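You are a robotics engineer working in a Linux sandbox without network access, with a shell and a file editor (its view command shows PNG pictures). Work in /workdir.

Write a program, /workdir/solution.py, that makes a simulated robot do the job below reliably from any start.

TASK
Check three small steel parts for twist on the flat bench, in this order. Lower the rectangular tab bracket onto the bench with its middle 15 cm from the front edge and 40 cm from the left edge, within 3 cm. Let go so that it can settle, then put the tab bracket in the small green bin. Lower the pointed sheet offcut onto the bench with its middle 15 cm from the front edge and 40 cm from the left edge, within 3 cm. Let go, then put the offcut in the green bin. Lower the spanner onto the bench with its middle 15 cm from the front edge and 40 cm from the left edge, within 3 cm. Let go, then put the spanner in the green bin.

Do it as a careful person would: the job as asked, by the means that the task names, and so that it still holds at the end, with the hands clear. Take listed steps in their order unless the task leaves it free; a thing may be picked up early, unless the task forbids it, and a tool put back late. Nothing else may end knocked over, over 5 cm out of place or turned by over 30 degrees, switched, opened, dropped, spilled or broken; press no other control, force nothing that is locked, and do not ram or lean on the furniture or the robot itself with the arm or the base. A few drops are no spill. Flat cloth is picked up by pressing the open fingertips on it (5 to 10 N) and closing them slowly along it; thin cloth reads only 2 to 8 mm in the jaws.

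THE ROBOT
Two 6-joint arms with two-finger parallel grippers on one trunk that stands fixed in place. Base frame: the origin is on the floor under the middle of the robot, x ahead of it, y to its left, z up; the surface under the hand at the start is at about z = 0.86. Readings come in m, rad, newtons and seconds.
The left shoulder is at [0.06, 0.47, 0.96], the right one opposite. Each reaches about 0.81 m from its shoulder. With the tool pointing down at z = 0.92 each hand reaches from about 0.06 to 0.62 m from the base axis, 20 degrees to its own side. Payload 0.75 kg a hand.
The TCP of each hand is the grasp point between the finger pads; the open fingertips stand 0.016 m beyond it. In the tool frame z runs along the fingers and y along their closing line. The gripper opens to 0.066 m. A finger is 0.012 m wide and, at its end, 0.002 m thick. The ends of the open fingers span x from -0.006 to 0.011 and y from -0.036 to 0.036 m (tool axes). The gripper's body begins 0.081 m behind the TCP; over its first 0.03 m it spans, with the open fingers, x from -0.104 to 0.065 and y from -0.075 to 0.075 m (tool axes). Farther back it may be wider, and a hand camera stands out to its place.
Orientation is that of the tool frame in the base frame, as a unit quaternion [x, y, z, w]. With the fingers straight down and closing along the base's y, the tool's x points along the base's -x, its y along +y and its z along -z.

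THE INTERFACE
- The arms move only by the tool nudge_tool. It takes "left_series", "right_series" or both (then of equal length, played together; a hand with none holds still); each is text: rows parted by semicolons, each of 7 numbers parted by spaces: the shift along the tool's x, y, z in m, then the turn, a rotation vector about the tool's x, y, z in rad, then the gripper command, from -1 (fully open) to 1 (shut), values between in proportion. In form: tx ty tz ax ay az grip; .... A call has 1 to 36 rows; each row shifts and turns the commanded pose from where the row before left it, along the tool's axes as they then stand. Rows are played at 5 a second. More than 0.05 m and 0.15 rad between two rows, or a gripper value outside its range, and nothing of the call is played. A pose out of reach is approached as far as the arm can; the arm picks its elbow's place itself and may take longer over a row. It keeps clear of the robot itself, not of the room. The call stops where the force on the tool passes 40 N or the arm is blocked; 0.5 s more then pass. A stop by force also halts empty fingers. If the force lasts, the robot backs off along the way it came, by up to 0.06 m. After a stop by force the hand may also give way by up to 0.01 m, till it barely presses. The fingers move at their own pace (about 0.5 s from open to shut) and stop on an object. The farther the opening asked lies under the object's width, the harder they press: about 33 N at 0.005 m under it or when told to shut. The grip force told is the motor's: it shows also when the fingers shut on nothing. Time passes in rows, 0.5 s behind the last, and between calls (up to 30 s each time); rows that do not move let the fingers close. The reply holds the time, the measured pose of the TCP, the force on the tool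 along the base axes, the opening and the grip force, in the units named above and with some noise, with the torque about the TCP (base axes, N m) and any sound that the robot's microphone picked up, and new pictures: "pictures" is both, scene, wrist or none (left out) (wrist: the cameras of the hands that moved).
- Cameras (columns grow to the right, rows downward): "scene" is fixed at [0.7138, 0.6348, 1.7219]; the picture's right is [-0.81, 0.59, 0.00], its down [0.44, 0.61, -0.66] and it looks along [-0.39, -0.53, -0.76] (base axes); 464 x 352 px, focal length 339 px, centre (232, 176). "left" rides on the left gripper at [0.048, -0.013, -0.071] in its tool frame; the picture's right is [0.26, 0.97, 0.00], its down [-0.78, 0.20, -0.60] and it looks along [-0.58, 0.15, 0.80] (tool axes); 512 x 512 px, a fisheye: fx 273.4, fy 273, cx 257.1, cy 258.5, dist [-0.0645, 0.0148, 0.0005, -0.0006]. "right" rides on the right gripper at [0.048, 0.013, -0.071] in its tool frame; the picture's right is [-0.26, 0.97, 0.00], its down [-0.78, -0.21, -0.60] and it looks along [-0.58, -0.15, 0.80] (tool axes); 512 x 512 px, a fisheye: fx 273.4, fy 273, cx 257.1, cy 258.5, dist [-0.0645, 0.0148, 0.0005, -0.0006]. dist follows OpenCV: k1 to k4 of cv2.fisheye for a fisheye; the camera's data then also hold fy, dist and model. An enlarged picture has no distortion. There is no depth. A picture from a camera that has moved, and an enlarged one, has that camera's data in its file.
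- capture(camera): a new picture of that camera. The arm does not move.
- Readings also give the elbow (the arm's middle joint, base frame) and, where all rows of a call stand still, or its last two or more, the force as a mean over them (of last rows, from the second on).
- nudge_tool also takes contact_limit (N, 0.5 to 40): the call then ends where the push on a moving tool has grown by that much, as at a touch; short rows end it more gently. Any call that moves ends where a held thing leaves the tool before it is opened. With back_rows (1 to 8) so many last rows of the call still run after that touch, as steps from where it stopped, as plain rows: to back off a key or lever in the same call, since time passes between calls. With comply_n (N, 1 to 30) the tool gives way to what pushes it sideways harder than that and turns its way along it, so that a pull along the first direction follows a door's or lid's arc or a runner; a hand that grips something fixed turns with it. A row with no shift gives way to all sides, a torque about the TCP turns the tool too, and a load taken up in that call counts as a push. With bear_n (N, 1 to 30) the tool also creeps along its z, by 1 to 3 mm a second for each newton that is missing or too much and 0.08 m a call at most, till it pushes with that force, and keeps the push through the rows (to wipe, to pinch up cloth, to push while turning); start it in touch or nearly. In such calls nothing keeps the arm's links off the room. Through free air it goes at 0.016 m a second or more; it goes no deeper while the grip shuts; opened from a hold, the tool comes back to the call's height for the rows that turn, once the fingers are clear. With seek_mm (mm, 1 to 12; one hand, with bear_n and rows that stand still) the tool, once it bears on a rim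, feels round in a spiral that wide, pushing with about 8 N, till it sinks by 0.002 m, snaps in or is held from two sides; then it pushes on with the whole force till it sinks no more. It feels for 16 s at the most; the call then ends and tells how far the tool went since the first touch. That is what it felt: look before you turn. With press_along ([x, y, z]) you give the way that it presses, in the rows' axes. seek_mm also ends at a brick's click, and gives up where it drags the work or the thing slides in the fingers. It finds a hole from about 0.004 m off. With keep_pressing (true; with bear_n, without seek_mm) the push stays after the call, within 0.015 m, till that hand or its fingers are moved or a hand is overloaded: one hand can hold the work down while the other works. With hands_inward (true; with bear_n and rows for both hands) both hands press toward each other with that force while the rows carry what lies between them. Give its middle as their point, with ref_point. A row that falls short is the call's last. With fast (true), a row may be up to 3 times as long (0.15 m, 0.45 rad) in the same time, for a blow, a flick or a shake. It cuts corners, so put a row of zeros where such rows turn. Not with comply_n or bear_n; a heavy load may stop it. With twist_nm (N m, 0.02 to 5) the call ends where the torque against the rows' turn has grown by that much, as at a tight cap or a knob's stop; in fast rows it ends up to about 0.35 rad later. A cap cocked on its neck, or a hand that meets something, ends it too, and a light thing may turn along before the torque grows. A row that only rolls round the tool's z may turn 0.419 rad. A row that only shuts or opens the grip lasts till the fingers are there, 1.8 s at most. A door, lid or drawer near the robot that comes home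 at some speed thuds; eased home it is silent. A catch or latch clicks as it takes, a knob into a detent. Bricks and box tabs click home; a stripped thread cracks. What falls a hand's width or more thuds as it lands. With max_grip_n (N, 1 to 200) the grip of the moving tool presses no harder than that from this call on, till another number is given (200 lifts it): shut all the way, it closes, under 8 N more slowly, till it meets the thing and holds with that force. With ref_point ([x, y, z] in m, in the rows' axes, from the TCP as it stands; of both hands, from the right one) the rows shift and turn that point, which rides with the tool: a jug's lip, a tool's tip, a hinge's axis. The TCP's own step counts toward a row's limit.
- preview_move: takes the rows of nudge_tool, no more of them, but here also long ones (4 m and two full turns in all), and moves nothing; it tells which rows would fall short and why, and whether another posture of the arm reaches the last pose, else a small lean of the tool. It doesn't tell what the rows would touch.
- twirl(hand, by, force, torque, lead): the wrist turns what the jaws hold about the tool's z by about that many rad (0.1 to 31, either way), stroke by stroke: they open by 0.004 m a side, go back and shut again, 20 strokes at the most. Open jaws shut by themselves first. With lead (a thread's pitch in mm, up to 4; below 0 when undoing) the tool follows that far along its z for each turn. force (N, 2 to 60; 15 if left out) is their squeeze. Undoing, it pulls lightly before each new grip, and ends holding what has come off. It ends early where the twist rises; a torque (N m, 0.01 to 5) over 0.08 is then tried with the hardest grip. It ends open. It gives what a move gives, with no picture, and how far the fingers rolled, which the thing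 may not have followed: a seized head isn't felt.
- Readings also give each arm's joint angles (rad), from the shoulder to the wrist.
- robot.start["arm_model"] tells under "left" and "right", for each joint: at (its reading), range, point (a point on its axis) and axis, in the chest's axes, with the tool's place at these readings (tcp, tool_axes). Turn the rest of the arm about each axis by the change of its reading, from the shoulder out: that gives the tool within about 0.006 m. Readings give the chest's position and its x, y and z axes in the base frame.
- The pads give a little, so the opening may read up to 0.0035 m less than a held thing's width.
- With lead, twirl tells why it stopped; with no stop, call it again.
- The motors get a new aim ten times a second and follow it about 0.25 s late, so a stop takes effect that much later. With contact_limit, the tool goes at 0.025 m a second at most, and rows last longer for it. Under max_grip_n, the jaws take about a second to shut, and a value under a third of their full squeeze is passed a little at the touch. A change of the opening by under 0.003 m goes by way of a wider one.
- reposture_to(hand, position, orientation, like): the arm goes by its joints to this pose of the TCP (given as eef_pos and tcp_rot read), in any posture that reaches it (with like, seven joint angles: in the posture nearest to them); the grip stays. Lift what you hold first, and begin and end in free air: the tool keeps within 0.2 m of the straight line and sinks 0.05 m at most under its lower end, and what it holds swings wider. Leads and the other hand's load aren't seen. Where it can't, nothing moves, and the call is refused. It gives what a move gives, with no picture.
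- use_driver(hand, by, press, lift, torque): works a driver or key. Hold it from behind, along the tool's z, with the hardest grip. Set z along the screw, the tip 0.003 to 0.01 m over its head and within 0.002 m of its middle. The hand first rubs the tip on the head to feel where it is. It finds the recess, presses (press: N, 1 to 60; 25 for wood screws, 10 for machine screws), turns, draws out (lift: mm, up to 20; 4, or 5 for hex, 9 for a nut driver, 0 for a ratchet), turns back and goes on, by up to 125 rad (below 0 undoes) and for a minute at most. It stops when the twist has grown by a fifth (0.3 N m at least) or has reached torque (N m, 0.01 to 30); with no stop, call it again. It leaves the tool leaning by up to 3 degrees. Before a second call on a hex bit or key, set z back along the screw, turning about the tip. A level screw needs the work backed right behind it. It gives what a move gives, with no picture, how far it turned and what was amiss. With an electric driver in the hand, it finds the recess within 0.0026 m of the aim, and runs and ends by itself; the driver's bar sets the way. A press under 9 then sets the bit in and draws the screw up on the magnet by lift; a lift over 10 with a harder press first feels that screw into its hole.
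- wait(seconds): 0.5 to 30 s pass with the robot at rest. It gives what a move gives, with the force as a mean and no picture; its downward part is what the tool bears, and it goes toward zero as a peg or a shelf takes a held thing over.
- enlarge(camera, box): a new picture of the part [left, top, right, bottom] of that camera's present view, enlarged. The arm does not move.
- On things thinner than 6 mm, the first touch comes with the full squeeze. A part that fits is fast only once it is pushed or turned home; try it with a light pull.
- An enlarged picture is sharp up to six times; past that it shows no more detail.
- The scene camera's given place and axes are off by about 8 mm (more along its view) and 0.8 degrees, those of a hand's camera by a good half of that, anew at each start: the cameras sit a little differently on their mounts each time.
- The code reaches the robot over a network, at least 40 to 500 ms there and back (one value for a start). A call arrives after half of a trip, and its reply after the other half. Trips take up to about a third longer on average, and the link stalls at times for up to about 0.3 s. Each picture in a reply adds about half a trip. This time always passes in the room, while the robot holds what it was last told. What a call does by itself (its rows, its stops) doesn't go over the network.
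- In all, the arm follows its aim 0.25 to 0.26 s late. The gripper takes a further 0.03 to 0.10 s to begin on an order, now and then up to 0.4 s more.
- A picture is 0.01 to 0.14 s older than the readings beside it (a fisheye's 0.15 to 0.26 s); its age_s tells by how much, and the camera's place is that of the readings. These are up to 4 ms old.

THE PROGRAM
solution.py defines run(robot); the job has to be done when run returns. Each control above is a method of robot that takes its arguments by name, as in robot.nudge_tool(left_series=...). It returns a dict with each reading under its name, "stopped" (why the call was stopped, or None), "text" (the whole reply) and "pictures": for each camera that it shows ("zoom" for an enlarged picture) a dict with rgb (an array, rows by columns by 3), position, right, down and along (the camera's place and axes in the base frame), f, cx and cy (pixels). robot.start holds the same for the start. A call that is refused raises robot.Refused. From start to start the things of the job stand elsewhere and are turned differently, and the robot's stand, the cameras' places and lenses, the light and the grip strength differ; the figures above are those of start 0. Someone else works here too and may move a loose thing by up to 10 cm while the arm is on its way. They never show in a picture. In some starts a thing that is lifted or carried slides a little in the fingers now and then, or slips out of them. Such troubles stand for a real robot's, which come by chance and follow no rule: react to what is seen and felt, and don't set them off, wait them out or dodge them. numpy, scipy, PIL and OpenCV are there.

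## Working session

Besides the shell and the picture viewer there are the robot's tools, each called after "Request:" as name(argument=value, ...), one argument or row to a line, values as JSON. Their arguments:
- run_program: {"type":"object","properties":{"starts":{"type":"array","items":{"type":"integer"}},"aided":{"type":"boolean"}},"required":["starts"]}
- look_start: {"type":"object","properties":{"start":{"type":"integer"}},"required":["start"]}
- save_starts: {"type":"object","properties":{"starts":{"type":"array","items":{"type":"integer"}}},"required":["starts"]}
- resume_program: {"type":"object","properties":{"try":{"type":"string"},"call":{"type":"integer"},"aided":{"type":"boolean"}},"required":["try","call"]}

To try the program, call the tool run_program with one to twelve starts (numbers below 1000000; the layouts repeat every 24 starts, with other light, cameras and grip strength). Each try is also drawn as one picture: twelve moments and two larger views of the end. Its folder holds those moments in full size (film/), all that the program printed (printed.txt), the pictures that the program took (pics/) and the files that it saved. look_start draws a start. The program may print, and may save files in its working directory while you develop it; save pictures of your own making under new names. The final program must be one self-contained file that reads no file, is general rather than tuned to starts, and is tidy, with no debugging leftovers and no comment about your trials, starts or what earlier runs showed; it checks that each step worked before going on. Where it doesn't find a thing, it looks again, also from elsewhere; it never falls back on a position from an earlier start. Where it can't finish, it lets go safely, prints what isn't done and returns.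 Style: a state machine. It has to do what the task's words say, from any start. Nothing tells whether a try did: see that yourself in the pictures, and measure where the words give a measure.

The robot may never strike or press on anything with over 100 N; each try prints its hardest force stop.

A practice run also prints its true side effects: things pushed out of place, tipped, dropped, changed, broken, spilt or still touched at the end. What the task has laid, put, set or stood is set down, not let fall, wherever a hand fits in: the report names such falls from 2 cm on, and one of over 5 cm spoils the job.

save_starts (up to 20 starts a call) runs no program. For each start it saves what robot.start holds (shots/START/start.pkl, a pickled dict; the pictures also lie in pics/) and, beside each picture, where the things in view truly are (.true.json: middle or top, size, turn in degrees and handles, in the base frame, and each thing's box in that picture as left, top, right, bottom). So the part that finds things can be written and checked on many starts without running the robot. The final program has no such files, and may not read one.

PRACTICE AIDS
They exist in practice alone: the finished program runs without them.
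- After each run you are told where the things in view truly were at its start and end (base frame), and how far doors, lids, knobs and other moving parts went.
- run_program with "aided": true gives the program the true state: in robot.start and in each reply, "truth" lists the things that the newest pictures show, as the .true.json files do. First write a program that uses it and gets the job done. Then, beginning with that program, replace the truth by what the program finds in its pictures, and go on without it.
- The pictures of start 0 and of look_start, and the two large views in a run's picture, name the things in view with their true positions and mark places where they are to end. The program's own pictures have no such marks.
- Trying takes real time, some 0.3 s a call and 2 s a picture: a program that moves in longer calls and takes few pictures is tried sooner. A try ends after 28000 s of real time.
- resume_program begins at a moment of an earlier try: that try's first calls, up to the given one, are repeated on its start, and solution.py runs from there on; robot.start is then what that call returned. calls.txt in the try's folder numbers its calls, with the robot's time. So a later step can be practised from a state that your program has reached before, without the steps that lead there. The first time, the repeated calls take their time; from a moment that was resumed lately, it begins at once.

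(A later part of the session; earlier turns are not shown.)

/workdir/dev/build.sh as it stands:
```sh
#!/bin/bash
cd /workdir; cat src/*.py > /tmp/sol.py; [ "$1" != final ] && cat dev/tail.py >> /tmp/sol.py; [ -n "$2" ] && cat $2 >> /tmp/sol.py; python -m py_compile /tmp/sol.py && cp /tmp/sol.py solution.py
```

Request:
run_program(
  starts=[96,114,146,149,150,152,155,156,158,159,160,163],
)

```text
start 96: the program ran to its end; ended at 638 s after 292 calls; force stops 0; side effects: none; picture: runs/024_start96/film.png
truly, at the start (base frame, m): steel tab bracket middle [0.365, 0.232, 0.871], turned -90.0 degrees; steel work bench middle [0.65, -0.6, 0.43], turned -90.0 degrees; small green bin middle [0.449, -0.111, 0.89], turned -169.0 degrees; steel offcut middle [0.352, 0.123, 0.866], turned -90.0 degrees; spanner middle [0.396, 0.441, 0.864], turned -90.0 degrees
truly, at the end (base frame, m): steel tab bracket middle [0.453, -0.089, 0.876], turned 10.0 degrees; steel work bench middle [0.65, -0.6, 0.43], turned -90.0 degrees; small green bin middle [0.444, -0.113, 0.89], turned -170.0 degrees; steel offcut middle [0.414, -0.152, 0.871], turned -170.0 degrees; spanner middle [0.443, -0.112, 0.87], turned -20.0 degrees
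truly, parts that move: part sensor plunger slides from 0 (shut) to 6 (open) mm: -0 at the start, -0 to -0 on the way, -0 at the end
 {'grasp': 9, 'find': 1, 'look_around': 2}

start 114: the program ran to its end; ended at 424 s after 199 calls; force stops 0; side effects: none; picture: runs/024_start114/film.png
truly, at the start (base frame, m): steel tab bracket middle [0.312, 0.322, 0.871], turned -90.0 degrees; steel work bench middle [0.6, -0.6, 0.43], turned -90.0 degrees; small green bin middle [0.318, -0.138, 0.89], turned 114.0 degrees; steel offcut middle [0.397, 0.105, 0.866], turned -90.0 degrees; spanner middle [0.482, 0.38, 0.864], turned -90.0 degrees
truly, at the end (base frame, m): steel tab bracket middle [0.298, -0.116, 0.876], turned 23.0 degrees; steel work bench middle [0.6, -0.6, 0.43], turned -90.0 degrees; small green bin middle [0.318, -0.142, 0.89], turned 113.0 degrees; steel offcut middle [0.339, -0.165, 0.871], turned 9.0 degrees; spanner middle [0.321, -0.142, 0.873], turned 144.0 degrees; part sensor plunger middle [0.578, -0.55, 0.905], slid to -0.0 (shut 0.0, open 0.006)
truly, parts that move: part sensor plunger slides from 0 (shut) to 6 (open) mm: -0 at the start, -0 to -0 on the way, -0 at the end
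 {'grasp': 6, 'look_around': 4}

start 146: the program ran to its end; ended at 350 s after 179 calls; force stops 0; side effects: none; picture: runs/024_start146/film.png
truly, at the start (base frame, m): steel tab bracket middle [0.401, 0.362, 0.871], turned -90.0 degrees; steel work bench middle [0.65, -0.55, 0.43], turned -90.0 degrees; small green bin middle [0.422, -0.044, 0.89], turned 100.0 degrees; steel offcut middle [0.371, 0.151, 0.866], turned -90.0 degrees; spanner middle [0.508, 0.511, 0.864], turned -90.0 degrees
truly, at the end (base frame, m): steel tab bracket middle [0.432, -0.075, 0.876], turned 178.0 degrees; steel work bench middle [0.65, -0.55, 0.43], turned -90.0 degrees; small green bin middle [0.421, -0.045, 0.89], turned 101.0 degrees; steel offcut middle [0.431, -0.042, 0.873], turned -94.0 degrees; spanner middle [0.42, -0.044, 0.873], turned -48.0 degrees
truly, parts that move: part sensor plunger slides from 0 (shut) to 6 (open) mm: -0 at the start, -0 to -0 on the way, -0 at the end
 {'grasp': 6, 'look_around': 2}

start 149: the program ran to its end; ended at 393 s after 197 calls; force stops 1, the hardest at 40 N; side effects: none; picture: runs/024_start149/film.png
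truly, at the start (base frame, m): steel tab bracket middle [0.324, 0.366, 0.871], turned -90.0 degrees; steel work bench middle [0.65, -0.55, 0.43], turned -90.0 degrees; small green bin middle [0.395, -0.003, 0.89], turned 87.0 degrees; steel offcut middle [0.414, 0.175, 0.866], turned -90.0 degrees; spanner middle [0.335, 0.516, 0.864], turned -90.0 degrees
truly, at the end (base frame, m): steel tab bracket middle [0.403, -0.024, 0.876], turned -178.0 degrees; steel work bench middle [0.65, -0.55, 0.43], turned -90.0 degrees; small green bin middle [0.396, -0.005, 0.89], turned 88.0 degrees; steel offcut middle [0.428, -0.001, 0.873], turned -90.0 degrees; spanner middle [0.394, -0.004, 0.872], turned -61.0 degrees
truly, parts that move: part sensor plunger slides from 0 (shut) to 6 (open) mm: -0 at the start, -0 to -0 on the way, -0 at the end
a move was cut short: stopped in row 1 (left hand): the forc {'grasp': 7, 'recover': 1, 'find': 1, 'look_around': 2}

start 150: the program ran to its end; ended at 391 s after 188 calls; force stops 0; side effects: none; picture: runs/024_start150/film.png
truly, at the start (base frame, m): steel tab bracket middle [0.279, 0.402, 0.871], turned -90.0 degrees; steel work bench middle [0.6, -0.55, 0.43], turned -90.0 degrees; small green bin middle [0.364, 0.009, 0.89], turned -67.0 degrees; steel offcut middle [0.274, 0.256, 0.866], turned -90.0 degrees; spanner middle [0.391, 0.407, 0.864], turned -90.0 degrees; part sensor plunger middle [0.578, -0.5, 0.905], slid to -0.0 (shut 0.0, open 0.006); steel cross member middle [0.672, 0.56, 0.879], turned -2.0 degrees
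truly, at the end (base frame, m): steel tab bracket middle [0.387, 0.04, 0.876], turned -63.0 degrees; steel work bench middle [0.6, -0.55, 0.43], turned -90.0 degrees; small green bin middle [0.366, 0.007, 0.89], turned -67.0 degrees; steel offcut middle [0.322, 0.027, 0.871], turned 113.0 degrees; spanner middle [0.367, 0.009, 0.87], turned -97.0 degrees; part sensor plunger middle [0.578, -0.5, 0.905], slid to -0.0 (shut 0.0, open 0.006)
truly, parts that move: part sensor plunger slides from 0 (shut) to 6 (open) mm: -0 at the start, -0 to -0 on the way, -0 at the end
 {'grasp': 7, 'try_again': 1, 'look_around': 3}

start 152: the program ran to its end; ended at 376 s after 189 calls; force stops 0; side effects: none; picture: runs/024_start152/film.png
truly, at the start (base frame, m): steel tab bracket middle [0.479, 0.328, 0.871], turned -90.0 degrees; steel work bench middle [0.7, -0.6, 0.43], turned -90.0 degrees; small green bin middle [0.414, -0.027, 0.89], turned 98.0 degrees; steel offcut middle [0.357, 0.151, 0.866], turned -90.0 degrees; spanner middle [0.401, 0.274, 0.864], turned -90.0 degrees
truly, at the end (base frame, m): steel tab bracket middle [0.428, -0.058, 0.876], turned 175.0 degrees; steel work bench middle [0.7, -0.6, 0.43], turned -90.0 degrees; small green bin middle [0.415, -0.026, 0.89], turned 99.0 degrees; steel offcut middle [0.449, -0.02, 0.873], turned -81.0 degrees; spanner middle [0.416, -0.027, 0.872], turned 130.0 degrees
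 {'grasp': 6, 'look_around': 2}

start 155: the program ran to its end; ended at 379 s after 190 calls; force stops 0; side effects: none; picture: runs/024_start155/film.png
truly, at the start (base frame, m): steel tab bracket middle [0.257, 0.341, 0.871], turned -90.0 degrees; steel work bench middle [0.6, -0.6, 0.43], turned -90.0 degrees; small green bin middle [0.305, -0.032, 0.89], turned 96.0 degrees; steel offcut middle [0.297, 0.203, 0.866], turned -90.0 degrees; spanner middle [0.322, 0.348, 0.864], turned -90.0 degrees; steel cross member middle [0.644, 0.51, 0.879], turned -2.0 degrees
truly, at the end (base frame, m): steel tab bracket middle [0.338, -0.001, 0.876], turned -80.0 degrees; steel work bench middle [0.6, -0.6, 0.43], turned -90.0 degrees; small green bin middle [0.309, -0.03, 0.89], turned 96.0 degrees; steel offcut middle [0.273, 0.0, 0.871], turned 97.0 degrees; spanner middle [0.308, -0.031, 0.87], turned 65.0 degrees; steel cross member middle [0.644, 0.51, 0.879], turned -2.0 degrees
truly, parts that move: part sensor plunger slides from 0 (shut) to 6 (open) mm: -0 at the start, -0 to -0 on the way, -0 at the end
 {'grasp': 6, 'look_around': 1}

start 156: the program ran to its end; ended at 405 s after 214 calls; force stops 0; side effects: none; picture: runs/024_start156/film.png
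truly, at the start (base frame, m): steel tab bracket middle [0.321, 0.292, 0.871], turned -90.0 degrees; steel work bench middle [0.65, -0.6, 0.43], turned -90.0 degrees; small green bin middle [0.41, -0.04, 0.89], turned -32.0 degrees; steel offcut middle [0.343, 0.174, 0.866], turned -90.0 degrees; spanner middle [0.395, 0.532, 0.864], turned -90.0 degrees
truly, at the end (base frame, m): steel tab bracket middle [0.387, -0.063, 0.876], turned 150.0 degrees; steel work bench middle [0.65, -0.6, 0.43], turned -90.0 degrees; small green bin middle [0.411, -0.041, 0.89], turned -31.0 degrees; steel offcut middle [0.451, -0.069, 0.871], turned -93.0 degrees; spanner middle [0.411, -0.04, 0.87], turned -62.0 degrees
truly, parts that move: part sensor plunger slides from 0 (shut) to 6 (open) mm: -0 at the start, -0 to -0 on the way, -0 at the end
the spanner slipped out of the fingers; a move was cut short: stopped in row 6 (left hand): the held; the spanner slipped out of the fingers {'grasp': 8, 'lost': 2, 'recover': 1, 'find': 2, 'look_around': 3}

start 158: the program ran to its end; ended at 345 s after 185 calls; force stops 0; side effects: none; picture: runs/024_start158/film.png
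truly, at the start (base frame, m): steel tab bracket middle [0.305, 0.238, 0.871], turned -90.0 degrees; steel work bench middle [0.65, -0.55, 0.43], turned -90.0 degrees; small green bin middle [0.395, 0.002, 0.89], turned 62.0 degrees; steel offcut middle [0.362, 0.265, 0.866], turned -90.0 degrees; spanner middle [0.532, 0.411, 0.864], turned -90.0 degrees
truly, at the end (base frame, m): steel tab bracket middle [0.379, 0.001, 0.876], turned -119.0 degrees; steel work bench middle [0.65, -0.55, 0.43], turned -90.0 degrees; small green bin middle [0.396, 0.002, 0.89], turned 62.0 degrees; steel offcut middle [0.426, -0.013, 0.871], turned -117.0 degrees; spanner middle [0.397, 0.0, 0.873], turned 93.0 degrees
truly, parts that move: part sensor plunger slides from 0 (shut) to 6 (open) mm: -0 at the start, -0 to -0 on the way, -0 at the end
 {'grasp': 7, 'try_again': 1}

start 159: the program ran to its end; ended at 367 s after 183 calls; force stops 0; side effects: none; picture: runs/024_start159/film.png
truly, at the start (base frame, m): steel tab bracket middle [0.267, 0.417, 0.871], turned -90.0 degrees; steel work bench middle [0.6, -0.6, 0.43], turned -90.0 degrees; small green bin middle [0.321, -0.017, 0.89], turned 86.0 degrees; steel offcut middle [0.296, 0.276, 0.866], turned -90.0 degrees; spanner middle [0.429, 0.51, 0.864], turned -90.0 degrees
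truly, at the end (base frame, m): steel tab bracket middle [0.357, -0.004, 0.876], turned -94.0 degrees; steel work bench middle [0.6, -0.6, 0.43], turned -90.0 degrees; small green bin middle [0.321, -0.016, 0.89], turned 86.0 degrees; steel offcut middle [0.289, 0.024, 0.871], turned 86.0 degrees; spanner middle [0.323, -0.015, 0.869], turned -124.0 degrees
truly, parts that move: part sensor plunger slides from 0 (shut) to 6 (open) mm: -0 at the start, -0 to -0 on the way, -0 at the end
 {'grasp': 6}

start 160: the program ran to its end; ended at 313 s after 171 calls; force stops 0; side effects: none; picture: runs/024_start160/film.png
truly, at the start (base frame, m): steel tab bracket middle [0.356, 0.394, 0.871], turned -90.0 degrees; steel work bench middle [0.65, -0.55, 0.43], turned -90.0 degrees; small green bin middle [0.418, -0.042, 0.89], turned 144.0 degrees; steel offcut middle [0.443, 0.143, 0.866], turned -90.0 degrees; spanner middle [0.507, 0.51, 0.864], turned -90.0 degrees
truly, at the end (base frame, m): steel tab bracket middle [0.424, -0.044, 0.876], turned 175.0 degrees; steel work bench middle [0.65, -0.55, 0.43], turned -90.0 degrees; small green bin middle [0.421, -0.045, 0.89], turned 145.0 degrees; steel offcut middle [0.442, -0.018, 0.874], turned -36.0 degrees; spanner middle [0.421, -0.044, 0.876], turned -65.0 degrees
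 {'grasp': 6, 'look_around': 1}

start 163: the program ran to its end; ended at 329 s after 182 calls; force stops 0; side effects: none; picture: runs/024_start163/film.png
truly, at the start (base frame, m): steel tab bracket middle [0.319, 0.299, 0.871], turned -90.0 degrees; steel work bench middle [0.65, -0.6, 0.43], turned -90.0 degrees; small green bin middle [0.388, -0.024, 0.89], turned 71.0 degrees; steel offcut middle [0.361, 0.211, 0.866], turned -90.0 degrees; spanner middle [0.451, 0.362, 0.864], turned -90.0 degrees
truly, at the end (base frame, m): steel tab bracket middle [0.39, -0.045, 0.876], turned 166.0 degrees; steel work bench middle [0.65, -0.6, 0.43], turned -90.0 degrees; small green bin middle [0.388, -0.024, 0.89], turned 72.0 degrees; steel offcut middle [0.419, -0.032, 0.873], turned -106.0 degrees; spanner middle [0.387, -0.023, 0.873], turned -77.0 degrees
truly, parts that move: part sensor plunger slides from 0 (shut) to 6 (open) mm: -0 at the start, -0 to -0 on the way, -0 at the end
 {'grasp': 6, 'look_around': 2}
```

```bash
cd /workdir && grep -B12 -A8 "cut short" runs/024_start149/trace.txt | cut -c1-200; echo ======; grep -B9 -A3 "\] lost" runs/024_start156/trace.txt | cut -c1-130; echo ======; for s in 150 158; do grep -B8 -A2 "try_again" runs/024_start$s/trace.txt | cut -c1-130; echo; done;  grep -h settled runs/024_*/trace.txt | awk '{print $5}' | sort -n | tr '\n' ' '; grep -c "is in the bin" runs/024_*/trace.txt | tr '\n' ' '
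```

```text
    search offcut 3 None
the offcut is in the bin
[125] choose spanner l
    plan left check cost 0.06 grip (0.004, 0, 0.003) lean 0 open 0.036 goal [0.452 0.261] -89 cpu 0.2
[125] approach spanner l
    search spanner 1 [0.3424 0.5165] -90 q0.89 s1.00 0
[126] grasp spanner l
    fit spanner q0.92 s1.00 [ 0.   0.  -0.   0.3  0.4 -0. ]
    lower None 3 calls [-0.1  0.   0.2 -0.2 -0.4  0.6] F [2.5, 1.1, 7.5]
    fit spanner q0.83 s0.67 [ 0.   0.  -0.2  0.   0.1 -0. ]
    touch True 4 calls [ 0.1 -0.1 -0.1 -0.8  0.  -9.6] tip 1.6 F [0.5, 0.1, 10.8]
    fit spanner q0.80 s0.67 [ 0.   0.   0.1  0.1  0.1 -0. ]
a move was cut short: stopped in row 1 (left hand): the force on the tool passed its limit at 40 N (the readings are from after the stop); the commanded pose is now the measured one
[137] recover spanner l
[138] find spanner l
[138] look_around spanner l
    search spanner 1 [0.3395 0.5165] -90 q0.67 s1.00 0
[140] choose spanner l
    plan left check cost 0.06 grip (0.004, 0, 0.003) lean 0 open 0.036 goal [0.452 0.261] -89 cpu 0.2
[140] approach spanner l
    search spanner 1 [0.3399 0.5167] -90 q0.91 s1.00 0
======
    search spanner 1 [0.4026 0.5323] -91 q0.81 s1.00 0
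[118] grasp spanner l
    fit spanner q0.87 s1.00 [ 0.  -0.  -0.2  0.2 -0.5 -0. ]
    lower None 3 calls [-0.2  0.1 -0.  -1.3 -0.1 -0.1] F [2.2, 0.6, 7.0]
    fit spanner q0.81 s1.00 [ 0.   0.  -0.2 -0.1  0.1 -0. ]
    touch True 4 calls [  0.1  -0.1  -0.1   0.2  -1.4 -11.8] tip -1.3 F [5.6, 2.3, 10.6]
    fit spanner q0.74 s0.67 [ 0.   0.  -0.   0.3 -0.5 -0. ]
[129] lift spanner l
    in hand q0.26 s0.67 0.0 23.6 [0. 0. 0. 0. 0. 0.] h 36
[130] lost spanner l
the spanner slipped out of the fingers
[132] find spanner l
[132] look_around spanner l
--
    fit spanner q0.87 s1.00 [ 0.  -0.  -0.2 -0.1 -0.2 -0. ]
    lower None 3 calls [-0.   0.4 -0.1 -2.1 -0.1 -2.4] F [2.0, 0.5, 6.2]
    fit spanner q0.84 s1.00 [ 0.  -0.  -0.1  0.4  0.  -0. ]
    touch True 4 calls [ 0.1 -0.2  0.1  0.1 -0.4 -9.3] tip -1.2 F [2.3, 2.7, 9.6]
    fit spanner q0.88 s0.83 [ 0.  -0.  -0.1  0.1 -0.2 -0. ]
[145] lift spanner l
a move was cut short: stopped in row 6 (left hand): the held thing left the tool; the commanded pose is now the measured one
[146] recover spanner l
    in hand q0.32 s0.50 0.0 25.7 [0. 0. 0. 0. 0. 0.] h 36
[146] lost spanner l
the spanner slipped out of the fingers
[148] find spanner l
[148] look_around spanner l
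======
    search spanner 7 [0.3911 0.4058] -90 q0.75 s1.00 0
[7] choose bracket l
    plan left check cost 0.00 grip (0.0335, 0, 0.012) lean 0 open 0.025 goal [0.388 0.258] -91 cpu 0.1
[7] approach bracket l
    search bracket 1 [0.2794 0.3994] -90 q0.96 s1.00 0
[8] grasp bracket l
    fit bracket q0.02 s0.80 [ 0.   0.  -2.2  5.3 -0.2  0. ]
    search bracket 1 None
[9] try_again bracket l
[10] choose bracket l
    plan left check cost 0.10 grip (0.0335, 0, 0.012) lean 13 open 0.025 goal [0.388 0.258] -91 cpu 0.1

the offcut is in the bin
[120] choose spanner l
    plan left check cost 0.04 grip (0.004, 0, 0.003) lean 0 open 0.036 goal [0.444 0.26 ] -90 cpu 0.2
[120] approach spanner l
    search spanner 1 [0.5359 0.4101] -90 q0.74 s1.00 0
[121] grasp spanner l
    fit spanner q0.16 s1.00 [ -0.   -0.    2.5  -0.8 -16.9  -0. ]
    search spanner 1 [0.5252 0.3553] -91 q0.59 s1.00 0
[122] try_again spanner l
[124] choose spanner l
    plan left check cost 0.11 grip (0.004, 0, 0.003) lean 0 open 0.036 goal [0.444 0.26 ] -135 cpu 0.2

0 0 1 1 1 1 1 1 1 1 1 1 2 2 2 2 2 2 2 3 4 4 4 5 5 5 6 6 6 7 7 8 8 8 10 10 runs/024_start114/trace.txt:3 runs/024_start146/trace.txt:3 runs/024_start149/trace.txt:3 runs/024_start150/trace.txt:3 runs/024_start152/trace.txt:3 runs/024_start155/trace.txt:3 runs/024_start156/trace.txt:3 runs/024_start158/trace.txt:3 runs/024_start159/trace.txt:3 runs/024_start160/trace.txt:3 runs/024_start163/trace.txt:3 runs/024_start96/trace.txt:3 
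```

```bash
cd /workdir && ls && ls runs | tail -30 && dev/build.sh final && wc -l solution.py && cat solution.py | sed -n 1,420p
```

```text
dev
pics
runs
shots
solution.py
src
start0
view
018_start9
019_start9
020_start9
021_start5
021_start9
022_start35
023_start100
023_start103
023_start105
023_start106
023_start109
023_start113
023_start114
023_start116
023_start119
023_start96
023_start97
023_start99
024_start114
024_start146
024_start149
024_start150
024_start152
024_start155
024_start156
024_start158
024_start159
024_start160
024_start163
024_start96
1396 solution.py
"""Lowers three steel parts onto the bench's check spot, one after the other, and puts each in the green bin.

The wrist cameras do all the finding. An arm first looks at the bench from several sides and
works out from the bench's stains where its joints and its camera truly are. Things are then
found by their edges, and grasps and placings are planned with a model of the gripper.
Lengths are in metres and angles in radians; a pose is a 4 x 4 matrix in the base frame.
"""
import itertools
import math
from dataclasses import dataclass, replace

import cv2
import numpy as np
from scipy.optimize import least_squares
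from scipy.spatial.transform import Rotation

BENCH_Z = 0.86
SPOT_FROM_FRONT, SPOT_FROM_LEFT, SPOT_TOLERANCE = 0.15, 0.40, 0.03
TIP = 0.016            # the fingertips' lead on the TCP
FULL_OPENING = 0.066
STRETCH = 0.58         # from shoulder to wrist, with the elbow still a little bent
UP = np.array([0.0, 0.0, 1.0])
DOWNWARD = np.diag([-1.0, 1.0, -1.0])


# ---------------------------------------------------------------- geometry

def unit(v):
    return v / (np.linalg.norm(v, axis=-1, keepdims=True) + 1e-12)


def wrap(angle):
    return (angle + math.pi) % math.tau - math.pi


def turn(vector):
    return cv2.Rodrigues(np.array(vector, float))[0]


def turn_vector(matrix):
    return Rotation.from_matrix(matrix[:3, :3]).as_rotvec()


def orthonormal(columns):
    u, _, v = np.linalg.svd(np.array(columns, float).T)
    return u @ v


def pose(rotation=None, position=(0, 0, 0)):
    out = np.eye(4)
    out[:3, 3] = position
    if rotation is not None:
        out[:3, :3] = rotation
    return out


def flat_pose(x, y, yaw, z=BENCH_Z):
    return pose(turn(yaw * UP), (x, y, z))


def yaw_of(frame):
    return math.atan2(frame[1, 0], frame[0, 0])


def inverse(frame):
    return pose(frame[:3, :3].T, -frame[:3, 3] @ frame[:3, :3])


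def carry(frame, points):
    """The points as a frame places them; a stack of frames gives a stack of point sets."""
    if frame.ndim == 2:
        return np.asarray(points) @ frame[:3, :3].T + frame[:3, 3]
    return points @ np.swapaxes(frame[:, :3, :3], 1, 2) + frame[:, None, :3, 3]


def raised(frame, by):
    return pose(position=by * UP) @ frame


def nudged(frame, change):
    """The frame turned about its own origin by change[:3] and shifted by change[3:], in base axes."""
    return pose(turn(change[:3]) @ frame[:3, :3], frame[:3, 3] + change[3:])


def difference(frame, origin):
    """The change that nudges origin to frame."""
    return np.r_[turn_vector(frame[:3, :3] @ origin[:3, :3].T), frame[:3, 3] - origin[:3, 3]]


def skew(v):
    return np.cross(np.eye(3), v[..., None, :])


class Chain:
    """The joints of one arm."""

    def __init__(self, start, side):
        model = start["arm_model"][side]
        chest = pose(orthonormal(start["chest axes"]), start["chest position"])
        ranges = np.array(model["range"])
        self.moving = ranges[:, 1] > ranges[:, 0]
        self.rest = np.array(model["at"])[self.moving]
        self.axes = unit(np.array(model["axis"])[self.moving]) @ chest[:3, :3].T
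        self.points = carry(chest, np.array(model["point"])[self.moving])
        self.tool = chest @ pose(orthonormal(model["tool_axes"]), model["tcp"])
        self.shoulder = self.points[1]
        self.wrist_length = np.linalg.norm(self.tool[:3, 3] - self.points[4])

    def forward(self, angles):
        """The tool's pose at these angles, and its Jacobian."""
        link, axes, points = np.eye(4), [], []
        for axis, point, angle in zip(self.axes, self.points, angles - self.rest):
            axes.append(link[:3, :3] @ axis)
            points.append(carry(link, point))
            rotation = turn(axis * angle)
            link = link @ pose(rotation, point - rotation @ point)
        tool = link @ self.tool
        return tool, np.c_[axes, np.cross(axes, tool[:3, 3] - points)].T

    def solve(self, target, angles):
        """The angles near the given ones that put the tool at target."""
        for _ in range(40):
            tool, jacobian = self.forward(angles)
            step = np.linalg.solve(jacobian.T @ jacobian + 1e-5 * np.eye(6), jacobian.T @ difference(target, tool))
            angles = angles + np.clip(step, -0.3, 0.3)
            if np.abs(step).max() < 1e-5:
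                break
        return angles

    def bearing(self, tools):
        wrist = tools[..., :3, 3] - self.wrist_length * tools[..., :3, 2] - self.shoulder
        return np.arctan2(wrist[..., 1], wrist[..., 0])

    def roll(self, tools):
        """About how far the last joint is turned; 0 has the camera on the shoulder's side."""
        return wrap(np.arctan2(-tools[..., 1, 0], -tools[..., 0, 0]) - self.bearing(tools))

    def split(self, tool):
        """The tool's lean (a rotation vector) and its spin, counted on the wrist's way round."""
        across = np.cross(-UP, tool[:3, 2])
        lean = unit(across) * math.atan2(np.linalg.norm(across), -tool[2, 2])
        bearing = self.bearing(tool)
        return lean, bearing + wrap(yaw_of(turn(-lean) @ tool[:3, :3] @ DOWNWARD) - bearing)

    def within_reach(self, tools):
        """Leans each tool about its fingertips by as much as the arm's length asks; returns these angles too."""
        tips, length = tools[:, :3, 3] + TIP * tools[:, :3, 2], self.wrist_length + TIP
        out = tips - self.shoulder
        distance = np.linalg.norm(out, axis=1)
        allowed = np.arccos(np.clip((distance ** 2 + length ** 2 - STRETCH ** 2) / (2 * length * distance), -1, 0.9))
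        extra = np.maximum(np.arccos(np.clip((unit(out) * tools[:, :3, 2]).sum(1), -1, 1)) - allowed, 0)
        leaning = Rotation.from_rotvec(unit(np.cross(tools[:, :3, 2], out)) * extra[:, None]).as_matrix()
        tools = tools.copy()
        tools[:, :3, :3] = leaning @ tools[:, :3, :3]
        tools[:, :3, 3] = tips - TIP * tools[:, :3, 2]
        return tools, extra

    def outward_pose(self, position, spin, lean):
        """A pose with the fingers down, leaning away from the shoulder."""
        axis = unit(np.cross(np.subtract(position, self.shoulder), UP))
        return pose(turn(lean * axis) @ turn(spin * UP) @ DOWNWARD, position)


# ---------------------------------------------------------------- pictures

GLARE = 246            # the brightness from which a patch shows nothing


def blur(image, sigma):
    return cv2.GaussianBlur(image, (0, 0), sigma)


def finger_corners(width, side, margin=0.0):
    """Four corners for each cross-section of one finger, in the tool frame; side is 1 or -1."""
    sections = ((TIP + margin, -0.005, 0.008, 0.0, 0.002), (-0.029, -0.020, 0.022, 0.002, 0.020),
                (-0.050, -0.027, 0.028, 0.003, 0.023), (-0.072, -0.020, 0.020, 0.004, 0.026))
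    return np.array([[(x, side * (width / 2 + y), z) for x in (x0 - margin, x1 + margin)
                      for y in (y0 - margin, y1 + margin)] for z, x0, x1, y0, y1 in sections])


class View:
    """A wrist picture, with the pose from which it was taken."""

    def __init__(self, hand, reply):
        self.hand, self.lens = hand, reply["pictures"][hand.side]
        self.angles, self.read_tool = hand.readings(reply)
        self.width = reply[hand.side + "_gripper_width"]
        camera = pose(orthonormal([self.lens[axis] for axis in ("right", "down", "along")]), self.lens["position"])
        self.read_mount = inverse(self.read_tool) @ camera
        self.rgb = self.lens["rgb"].astype(np.float32)
        self.grey = blur(self.rgb.mean(2), 1.5)
        self.smooth = blur(np.sqrt(self.rgb + 4), 0.8)
        self.play = np.zeros(6)
        self.update()

    def mount_for(self, errors):
        return self.read_mount @ nudged(np.eye(4), errors[6:])

    def camera_for(self, errors):
        return nudged(self.hand.true_pose(self.angles, self.read_tool, errors) @ self.mount_for(errors), self.play)

    def update(self):
        """Takes over the hand's present calibration."""
        self.camera = self.camera_for(self.hand.errors)
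        self.tool = self.camera @ inverse(self.mount_for(self.hand.errors))
        self.clear, near_fingers = np.zeros((2, *self.grey.shape), np.uint8)
        centre = round(self.lens["cx"]), round(self.lens["cy"])
        cv2.circle(self.clear, centre, round(1.03 * self.lens["f"]), 1, -1)
        self.clear[:4] = self.clear[-4:] = self.clear[:, :4] = self.clear[:, -4:] = 0
        for side in (1, -1):
            corners = finger_corners(self.width, side, 0.004).reshape(-1, 3)
            middles = (corners[:, None] + corners[None]).reshape(-1, 3) / 2
            near_fingers |= self.covered_by(carry(self.tool, middles))
        dark = near_fingers * (self.grey < np.clip(0.5 * np.median(self.grey[self.clear > near_fingers]), 55, 80))
        dark = cv2.morphologyEx(dark, cv2.MORPH_OPEN, np.ones((5, 5)))
        self.clear[cv2.dilate(cv2.morphologyEx(dark, cv2.MORPH_CLOSE, np.ones((9, 9))), np.ones((7, 7))) > 0] = 0
        self.clear[cv2.erode(self.grey, np.ones((15, 15))) > GLARE] = 0

    def covered_by(self, points):
        hull = cv2.convexHull(self.pixels(points).astype(np.int32))
        return cv2.fillConvexPoly(np.zeros(self.grey.shape, np.uint8), hull, 1)

    def leave_out(self, points):
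        self.clear[cv2.dilate(self.covered_by(points), np.ones((13, 13))) > 0] = 0

    def pixels(self, points):
        local = carry(inverse(self.camera), points)
        radius = np.hypot(local[..., 0], local[..., 1]) + 1e-9
        angle = np.minimum(np.arctan2(radius, local[..., 2]), 1.5)
        scale = angle * np.polyval([*self.lens["dist"][::-1], 1], angle ** 2) / radius
        focal, centre = (self.lens["f"], self.lens["fy"]), (self.lens["cx"], self.lens["cy"])
        return local[..., :2] * scale[..., None] * focal + centre

    @staticmethod
    def sample(image, pixels, how=cv2.INTER_LINEAR):
        return cv2.remap(image, pixels.astype(np.float32), None, how)

    def sees(self, pixels):
        return self.sample(self.clear, pixels, cv2.INTER_NEAREST) > 0

    def grain(self, points):
        """How long a pixel is at most on a level surface at these points."""
        offset = points - self.camera[:3, 3]
        return (offset ** 2).sum(-1) / np.abs(offset[..., 2]) / self.lens["f"]


class Grid:
    """Level raster over the bench: rows run along x and columns along y."""

    def __init__(self, low, high, step, z=BENCH_Z):
        self.low, self.step, self.z = np.array(low, float), step, z
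        self.shape = tuple(np.ceil((high - self.low) / step).astype(int))
        self.points = self.at(np.moveaxis(np.indices(self.shape), 0, -1))

    def at(self, cells):
        return np.insert(self.low + self.step * np.asarray(cells), 2, self.z, axis=-1)


# ---------------------------------------------------------------- calibration

# How far the readings may be off: six joints, then the camera's turn and shift on its mount.
ERROR_SPREAD = np.array([0.05, 0.012, 0.012, 0.06, 0.03, 0.05] + [0.005] * 3 + [0.003, 0.003, 0.008])
TCP_SPREAD = 0.004     # how far all of the joints' errors together may shift the TCP
# Per pass: search reach in cells, a single view's play (turn, shift) and the outlier scales in rad.
PASSES = ((26, (0.003, 0.001), (0.08, 0.05, 0.03, 0.02, 0.01, 0.006)),
          (8, (0.004, 0.001), (0.02, 0.01, 0.006, 0.004)),
          (4, (0.005, 0.0015), (0.006, 0.004, 0.003, 0.003)))
BENCH_GRID = Grid((0.15, -0.50), (0.75, 0.75), 0.00125)


class Stains:
    """The fine pattern of the bench's top as one view shows it, seen from straight above."""

    def __init__(self, view):
        self.camera = view.camera
        rgb, grey = blur(view.rgb, 1.5), view.grey
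        steel = (grey > 0.45 * np.percentile(grey[view.clear > 0], 75)) & (grey < 250)
        steel &= rgb[..., 1] < 1.18 * rgb[..., ::2].mean(2)
        pixels = view.pixels(BENCH_GRID.points)
        usable = view.sample(cv2.erode(view.clear * steel, np.ones((9, 9))), pixels, cv2.INTER_NEAREST)
        self.weight = (usable * (view.grain(BENCH_GRID.points) < 0.0035)).astype(np.float32)
        level = view.sample(np.log(view.rgb.mean(2) + 10), pixels)
        self.weight *= 1 - cv2.dilate((np.abs(self.detail(level)) > 0.11).astype(np.uint8), np.ones((13, 13)))
        self.pattern = np.tanh(self.detail(level) / 0.03)

    def detail(self, level):
        fine, coarse = (blur(level * self.weight, sigma) / (blur(self.weight, sigma) + 1e-4) for sigma in (1.2, 4))
        return (fine - coarse) * self.weight

    def rays(self, cells):
        return unit(carry(inverse(self.camera), BENCH_GRID.at(cells)))

    def match(self, other, reach, half=14, stride=20):
        """Rays of both cameras to the stains that both show."""
        shared = cv2.blur(self.weight * other.weight, (2 * half + 1,) * 2)
        rim, found = half + reach, []
        for i, j in rim + stride * np.argwhere(shared[rim:-rim:stride, rim:-rim:stride] > 0.75):
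            score = cv2.matchTemplate(other.pattern[i - rim:i + rim + 1, j - rim:j + rim + 1],
                                      self.pattern[i - half:i + half + 1, j - half:j + half + 1], cv2.TM_CCORR_NORMED)
            row, column = np.unravel_index(score.argmax(), score.shape)
            if score[row, column] < 0.5 or not (0 < row < 2 * reach and 0 < column < 2 * reach):
                continue
            c = score[row - 1:row + 2, column - 1:column + 2]
            mixed = (c[2, 2] + c[0, 0] - c[2, 0] - c[0, 2]) / 4
            bend = np.array([[c[2, 1] + c[0, 1] - 2 * c[1, 1], mixed], [mixed, c[1, 2] + c[1, 0] - 2 * c[1, 1]]])
            if np.linalg.eigvalsh(bend)[1] < -0.025:
                peak = (row, column) - np.linalg.solve(bend, [(c[2, 1] - c[0, 1]) / 2, (c[1, 2] - c[1, 0]) / 2])
                found.append((i, j, *((i, j) + peak - reach)))
        found = np.reshape(found, (-1, 4))
        return self.rays(found[:, :2]), other.rays(found[:, 2:])


def ray_misfit(first, second, first_rays, second_rays):
    """By what angles two cameras' rays miss each other on the bench, and how that changes with their poses."""
    out, seen = first_rays @ first[:3, :3].T, second_rays @ second[:3, :3].T
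    arm = out * ((BENCH_Z - first[2, 3]) / out[:, 2:])
    back = first[:3, 3] + arm - second[:3, 3]
    length = np.linalg.norm(back, axis=1)[:, None, None]
    across = unit(np.cross(seen, (1, 0, 0)))
    gauge = np.stack([across, np.cross(seen, across)], 1) / length
    misfit = gauge @ back[..., None]
    gauge = gauge - misfit * back[:, None] / length ** 2
    slide = np.eye(3) - out[..., None] * UP / out[:, 2, None, None]
    return misfit[..., 0], np.concatenate([-gauge @ slide @ skew(arm), gauge @ slide, gauge @ skew(back), -gauge], 2)


def adjust(hand, views, matches, play, scale):
    """One Gauss-Newton step on the hand's errors and the views' play; returns the count of good matches."""
    count = 6 * len(views)
    cameras = [view.camera_for(hand.errors) for view in views]
    effect = np.vstack([np.transpose([difference(view.camera_for(hand.errors + 1e-4 * one), camera) / 1e-4
                                      for one in np.eye(12)]) for view, camera in zip(views, cameras)])
    effect = np.c_[effect, np.eye(count)]
    normal, slope, good = np.zeros((count, count)), np.zeros(count), 0
    for (i, j), rays in matches.items():
        misfit, jacobian = ray_misfit(cameras[i], cameras[j], *rays)
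        size = np.linalg.norm(misfit, axis=1)
        weight = 1 / (1 + (size / scale) ** 2) ** 2 / scale ** 2
        index = np.r_[6 * i:6 * i + 6, 6 * j:6 * j + 6]
        normal[np.ix_(index, index)] += np.einsum("n,nai,naj->ij", weight, jacobian, jacobian)
        slope[index] += np.einsum("n,nai,na->i", weight, jacobian, misfit)
        good += np.count_nonzero(size < scale)
    prior = np.diag(1 / np.r_[ERROR_SPREAD, np.tile(np.repeat(play, 3), len(views))] ** 2)
    shifts = np.vstack([hand.chain.forward(view.angles)[1][3:] for view in views]) / TCP_SPREAD
    prior[:6, :6] += shifts.T @ shifts / len(views)
    state = np.concatenate([hand.errors] + [view.play for view in views])
    state -= np.linalg.solve(effect.T @ normal @ effect + prior, effect.T @ slope + prior @ state)
    hand.errors = state[:12]
    for view, values in zip(views, state[12:].reshape(-1, 6)):
        view.play = values
    return good


def calibrate(hand, views):
    """Fits the hand's errors to the views; returns how many stains then agree between them."""
    good = 0
    for reach, play, scales in PASSES[:1] + PASSES:
        stains = [Stains(view) for view in views]
        matches = {(i, j): stains[i].match(stains[j], reach) for i in range(len(views)) for j in range(i)}
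        for scale in scales:
            good = adjust(hand, views, matches, play, scale)
        for view in views:
            view.update()
    return good


# ---------------------------------------------------------------- shapes

def line(start, end, step=0.003):
    """Points along an edge, each with the edge's direction."""
    start, way = np.array(start), np.subtract(end, start)
    count = max(2, round(np.linalg.norm(way) / step))
    return np.array([(*(start + way * (k + 1) / (count + 1)), *unit(way)) for k in range(count)])


def lines(corners, z, step=0.003):
    return [line((*a, z), (*b, z), step) for a, b in zip(corners, corners[1:])]


def arc(x, y, radius, z, start, end, count):
    return np.array([(x + radius * math.cos(a), y + radius * math.sin(a), z, -math.sin(a), math.cos(a), 0)
                     for a in np.linspace(start, end, count)])


def rectangle(half_length, half_width):
    return [(sx * half_length, sy * half_width) for sx, sy in ((-1, -1), (1, -1), (1, 1), (-1, 1), (-1, -1))]


@dataclass
class Grip:
    point: tuple          # the middle of what the fingers take
    closing: float        # the direction in which they close
    width: float
    landing: float = 0.0  # the height of what the fingertips come down on
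    cost: float = 0.0


@dataclass(eq=False)
class Shape:
    """The model of a thing. Its frame is on the ground under its middle."""
    name: str
    level: float          # the height of most of its edges
    needs: float          # the least quality of a sighting that is believed
    edges: list           # groups of edge points that the search goes by
    details: list         # more such groups, for the fit
    blocks: list          # the room it takes: x from, x to, y from, y to, top
    grips: list

    def __post_init__(self):
        self.points = np.vstack(self.edges + self.details)[:, :3]
        self.outline = np.vstack([self.points[::2], self.points[1::2] * (1, 1, 0)])
        self.footprint = np.array([(x, y, 0) for x0, x1, y0, y1, _ in self.blocks for x, y in itertools.product(
            *(np.linspace(a, b, 2 + int((b - a) / 0.009)) for a, b in ((x0, x1), (y0, y1))))])
        self.radius = np.linalg.norm(self.points[:, :2], axis=1).max()


BIN_TOP, BIN_FLOOR = 0.06, 0.005
BIN_OUTSIDE, BIN_INSIDE = np.array([0.095, 0.070]), np.array([0.083, 0.058])
BIN = Shape(
    "bin", BIN_TOP, 0.75,
```

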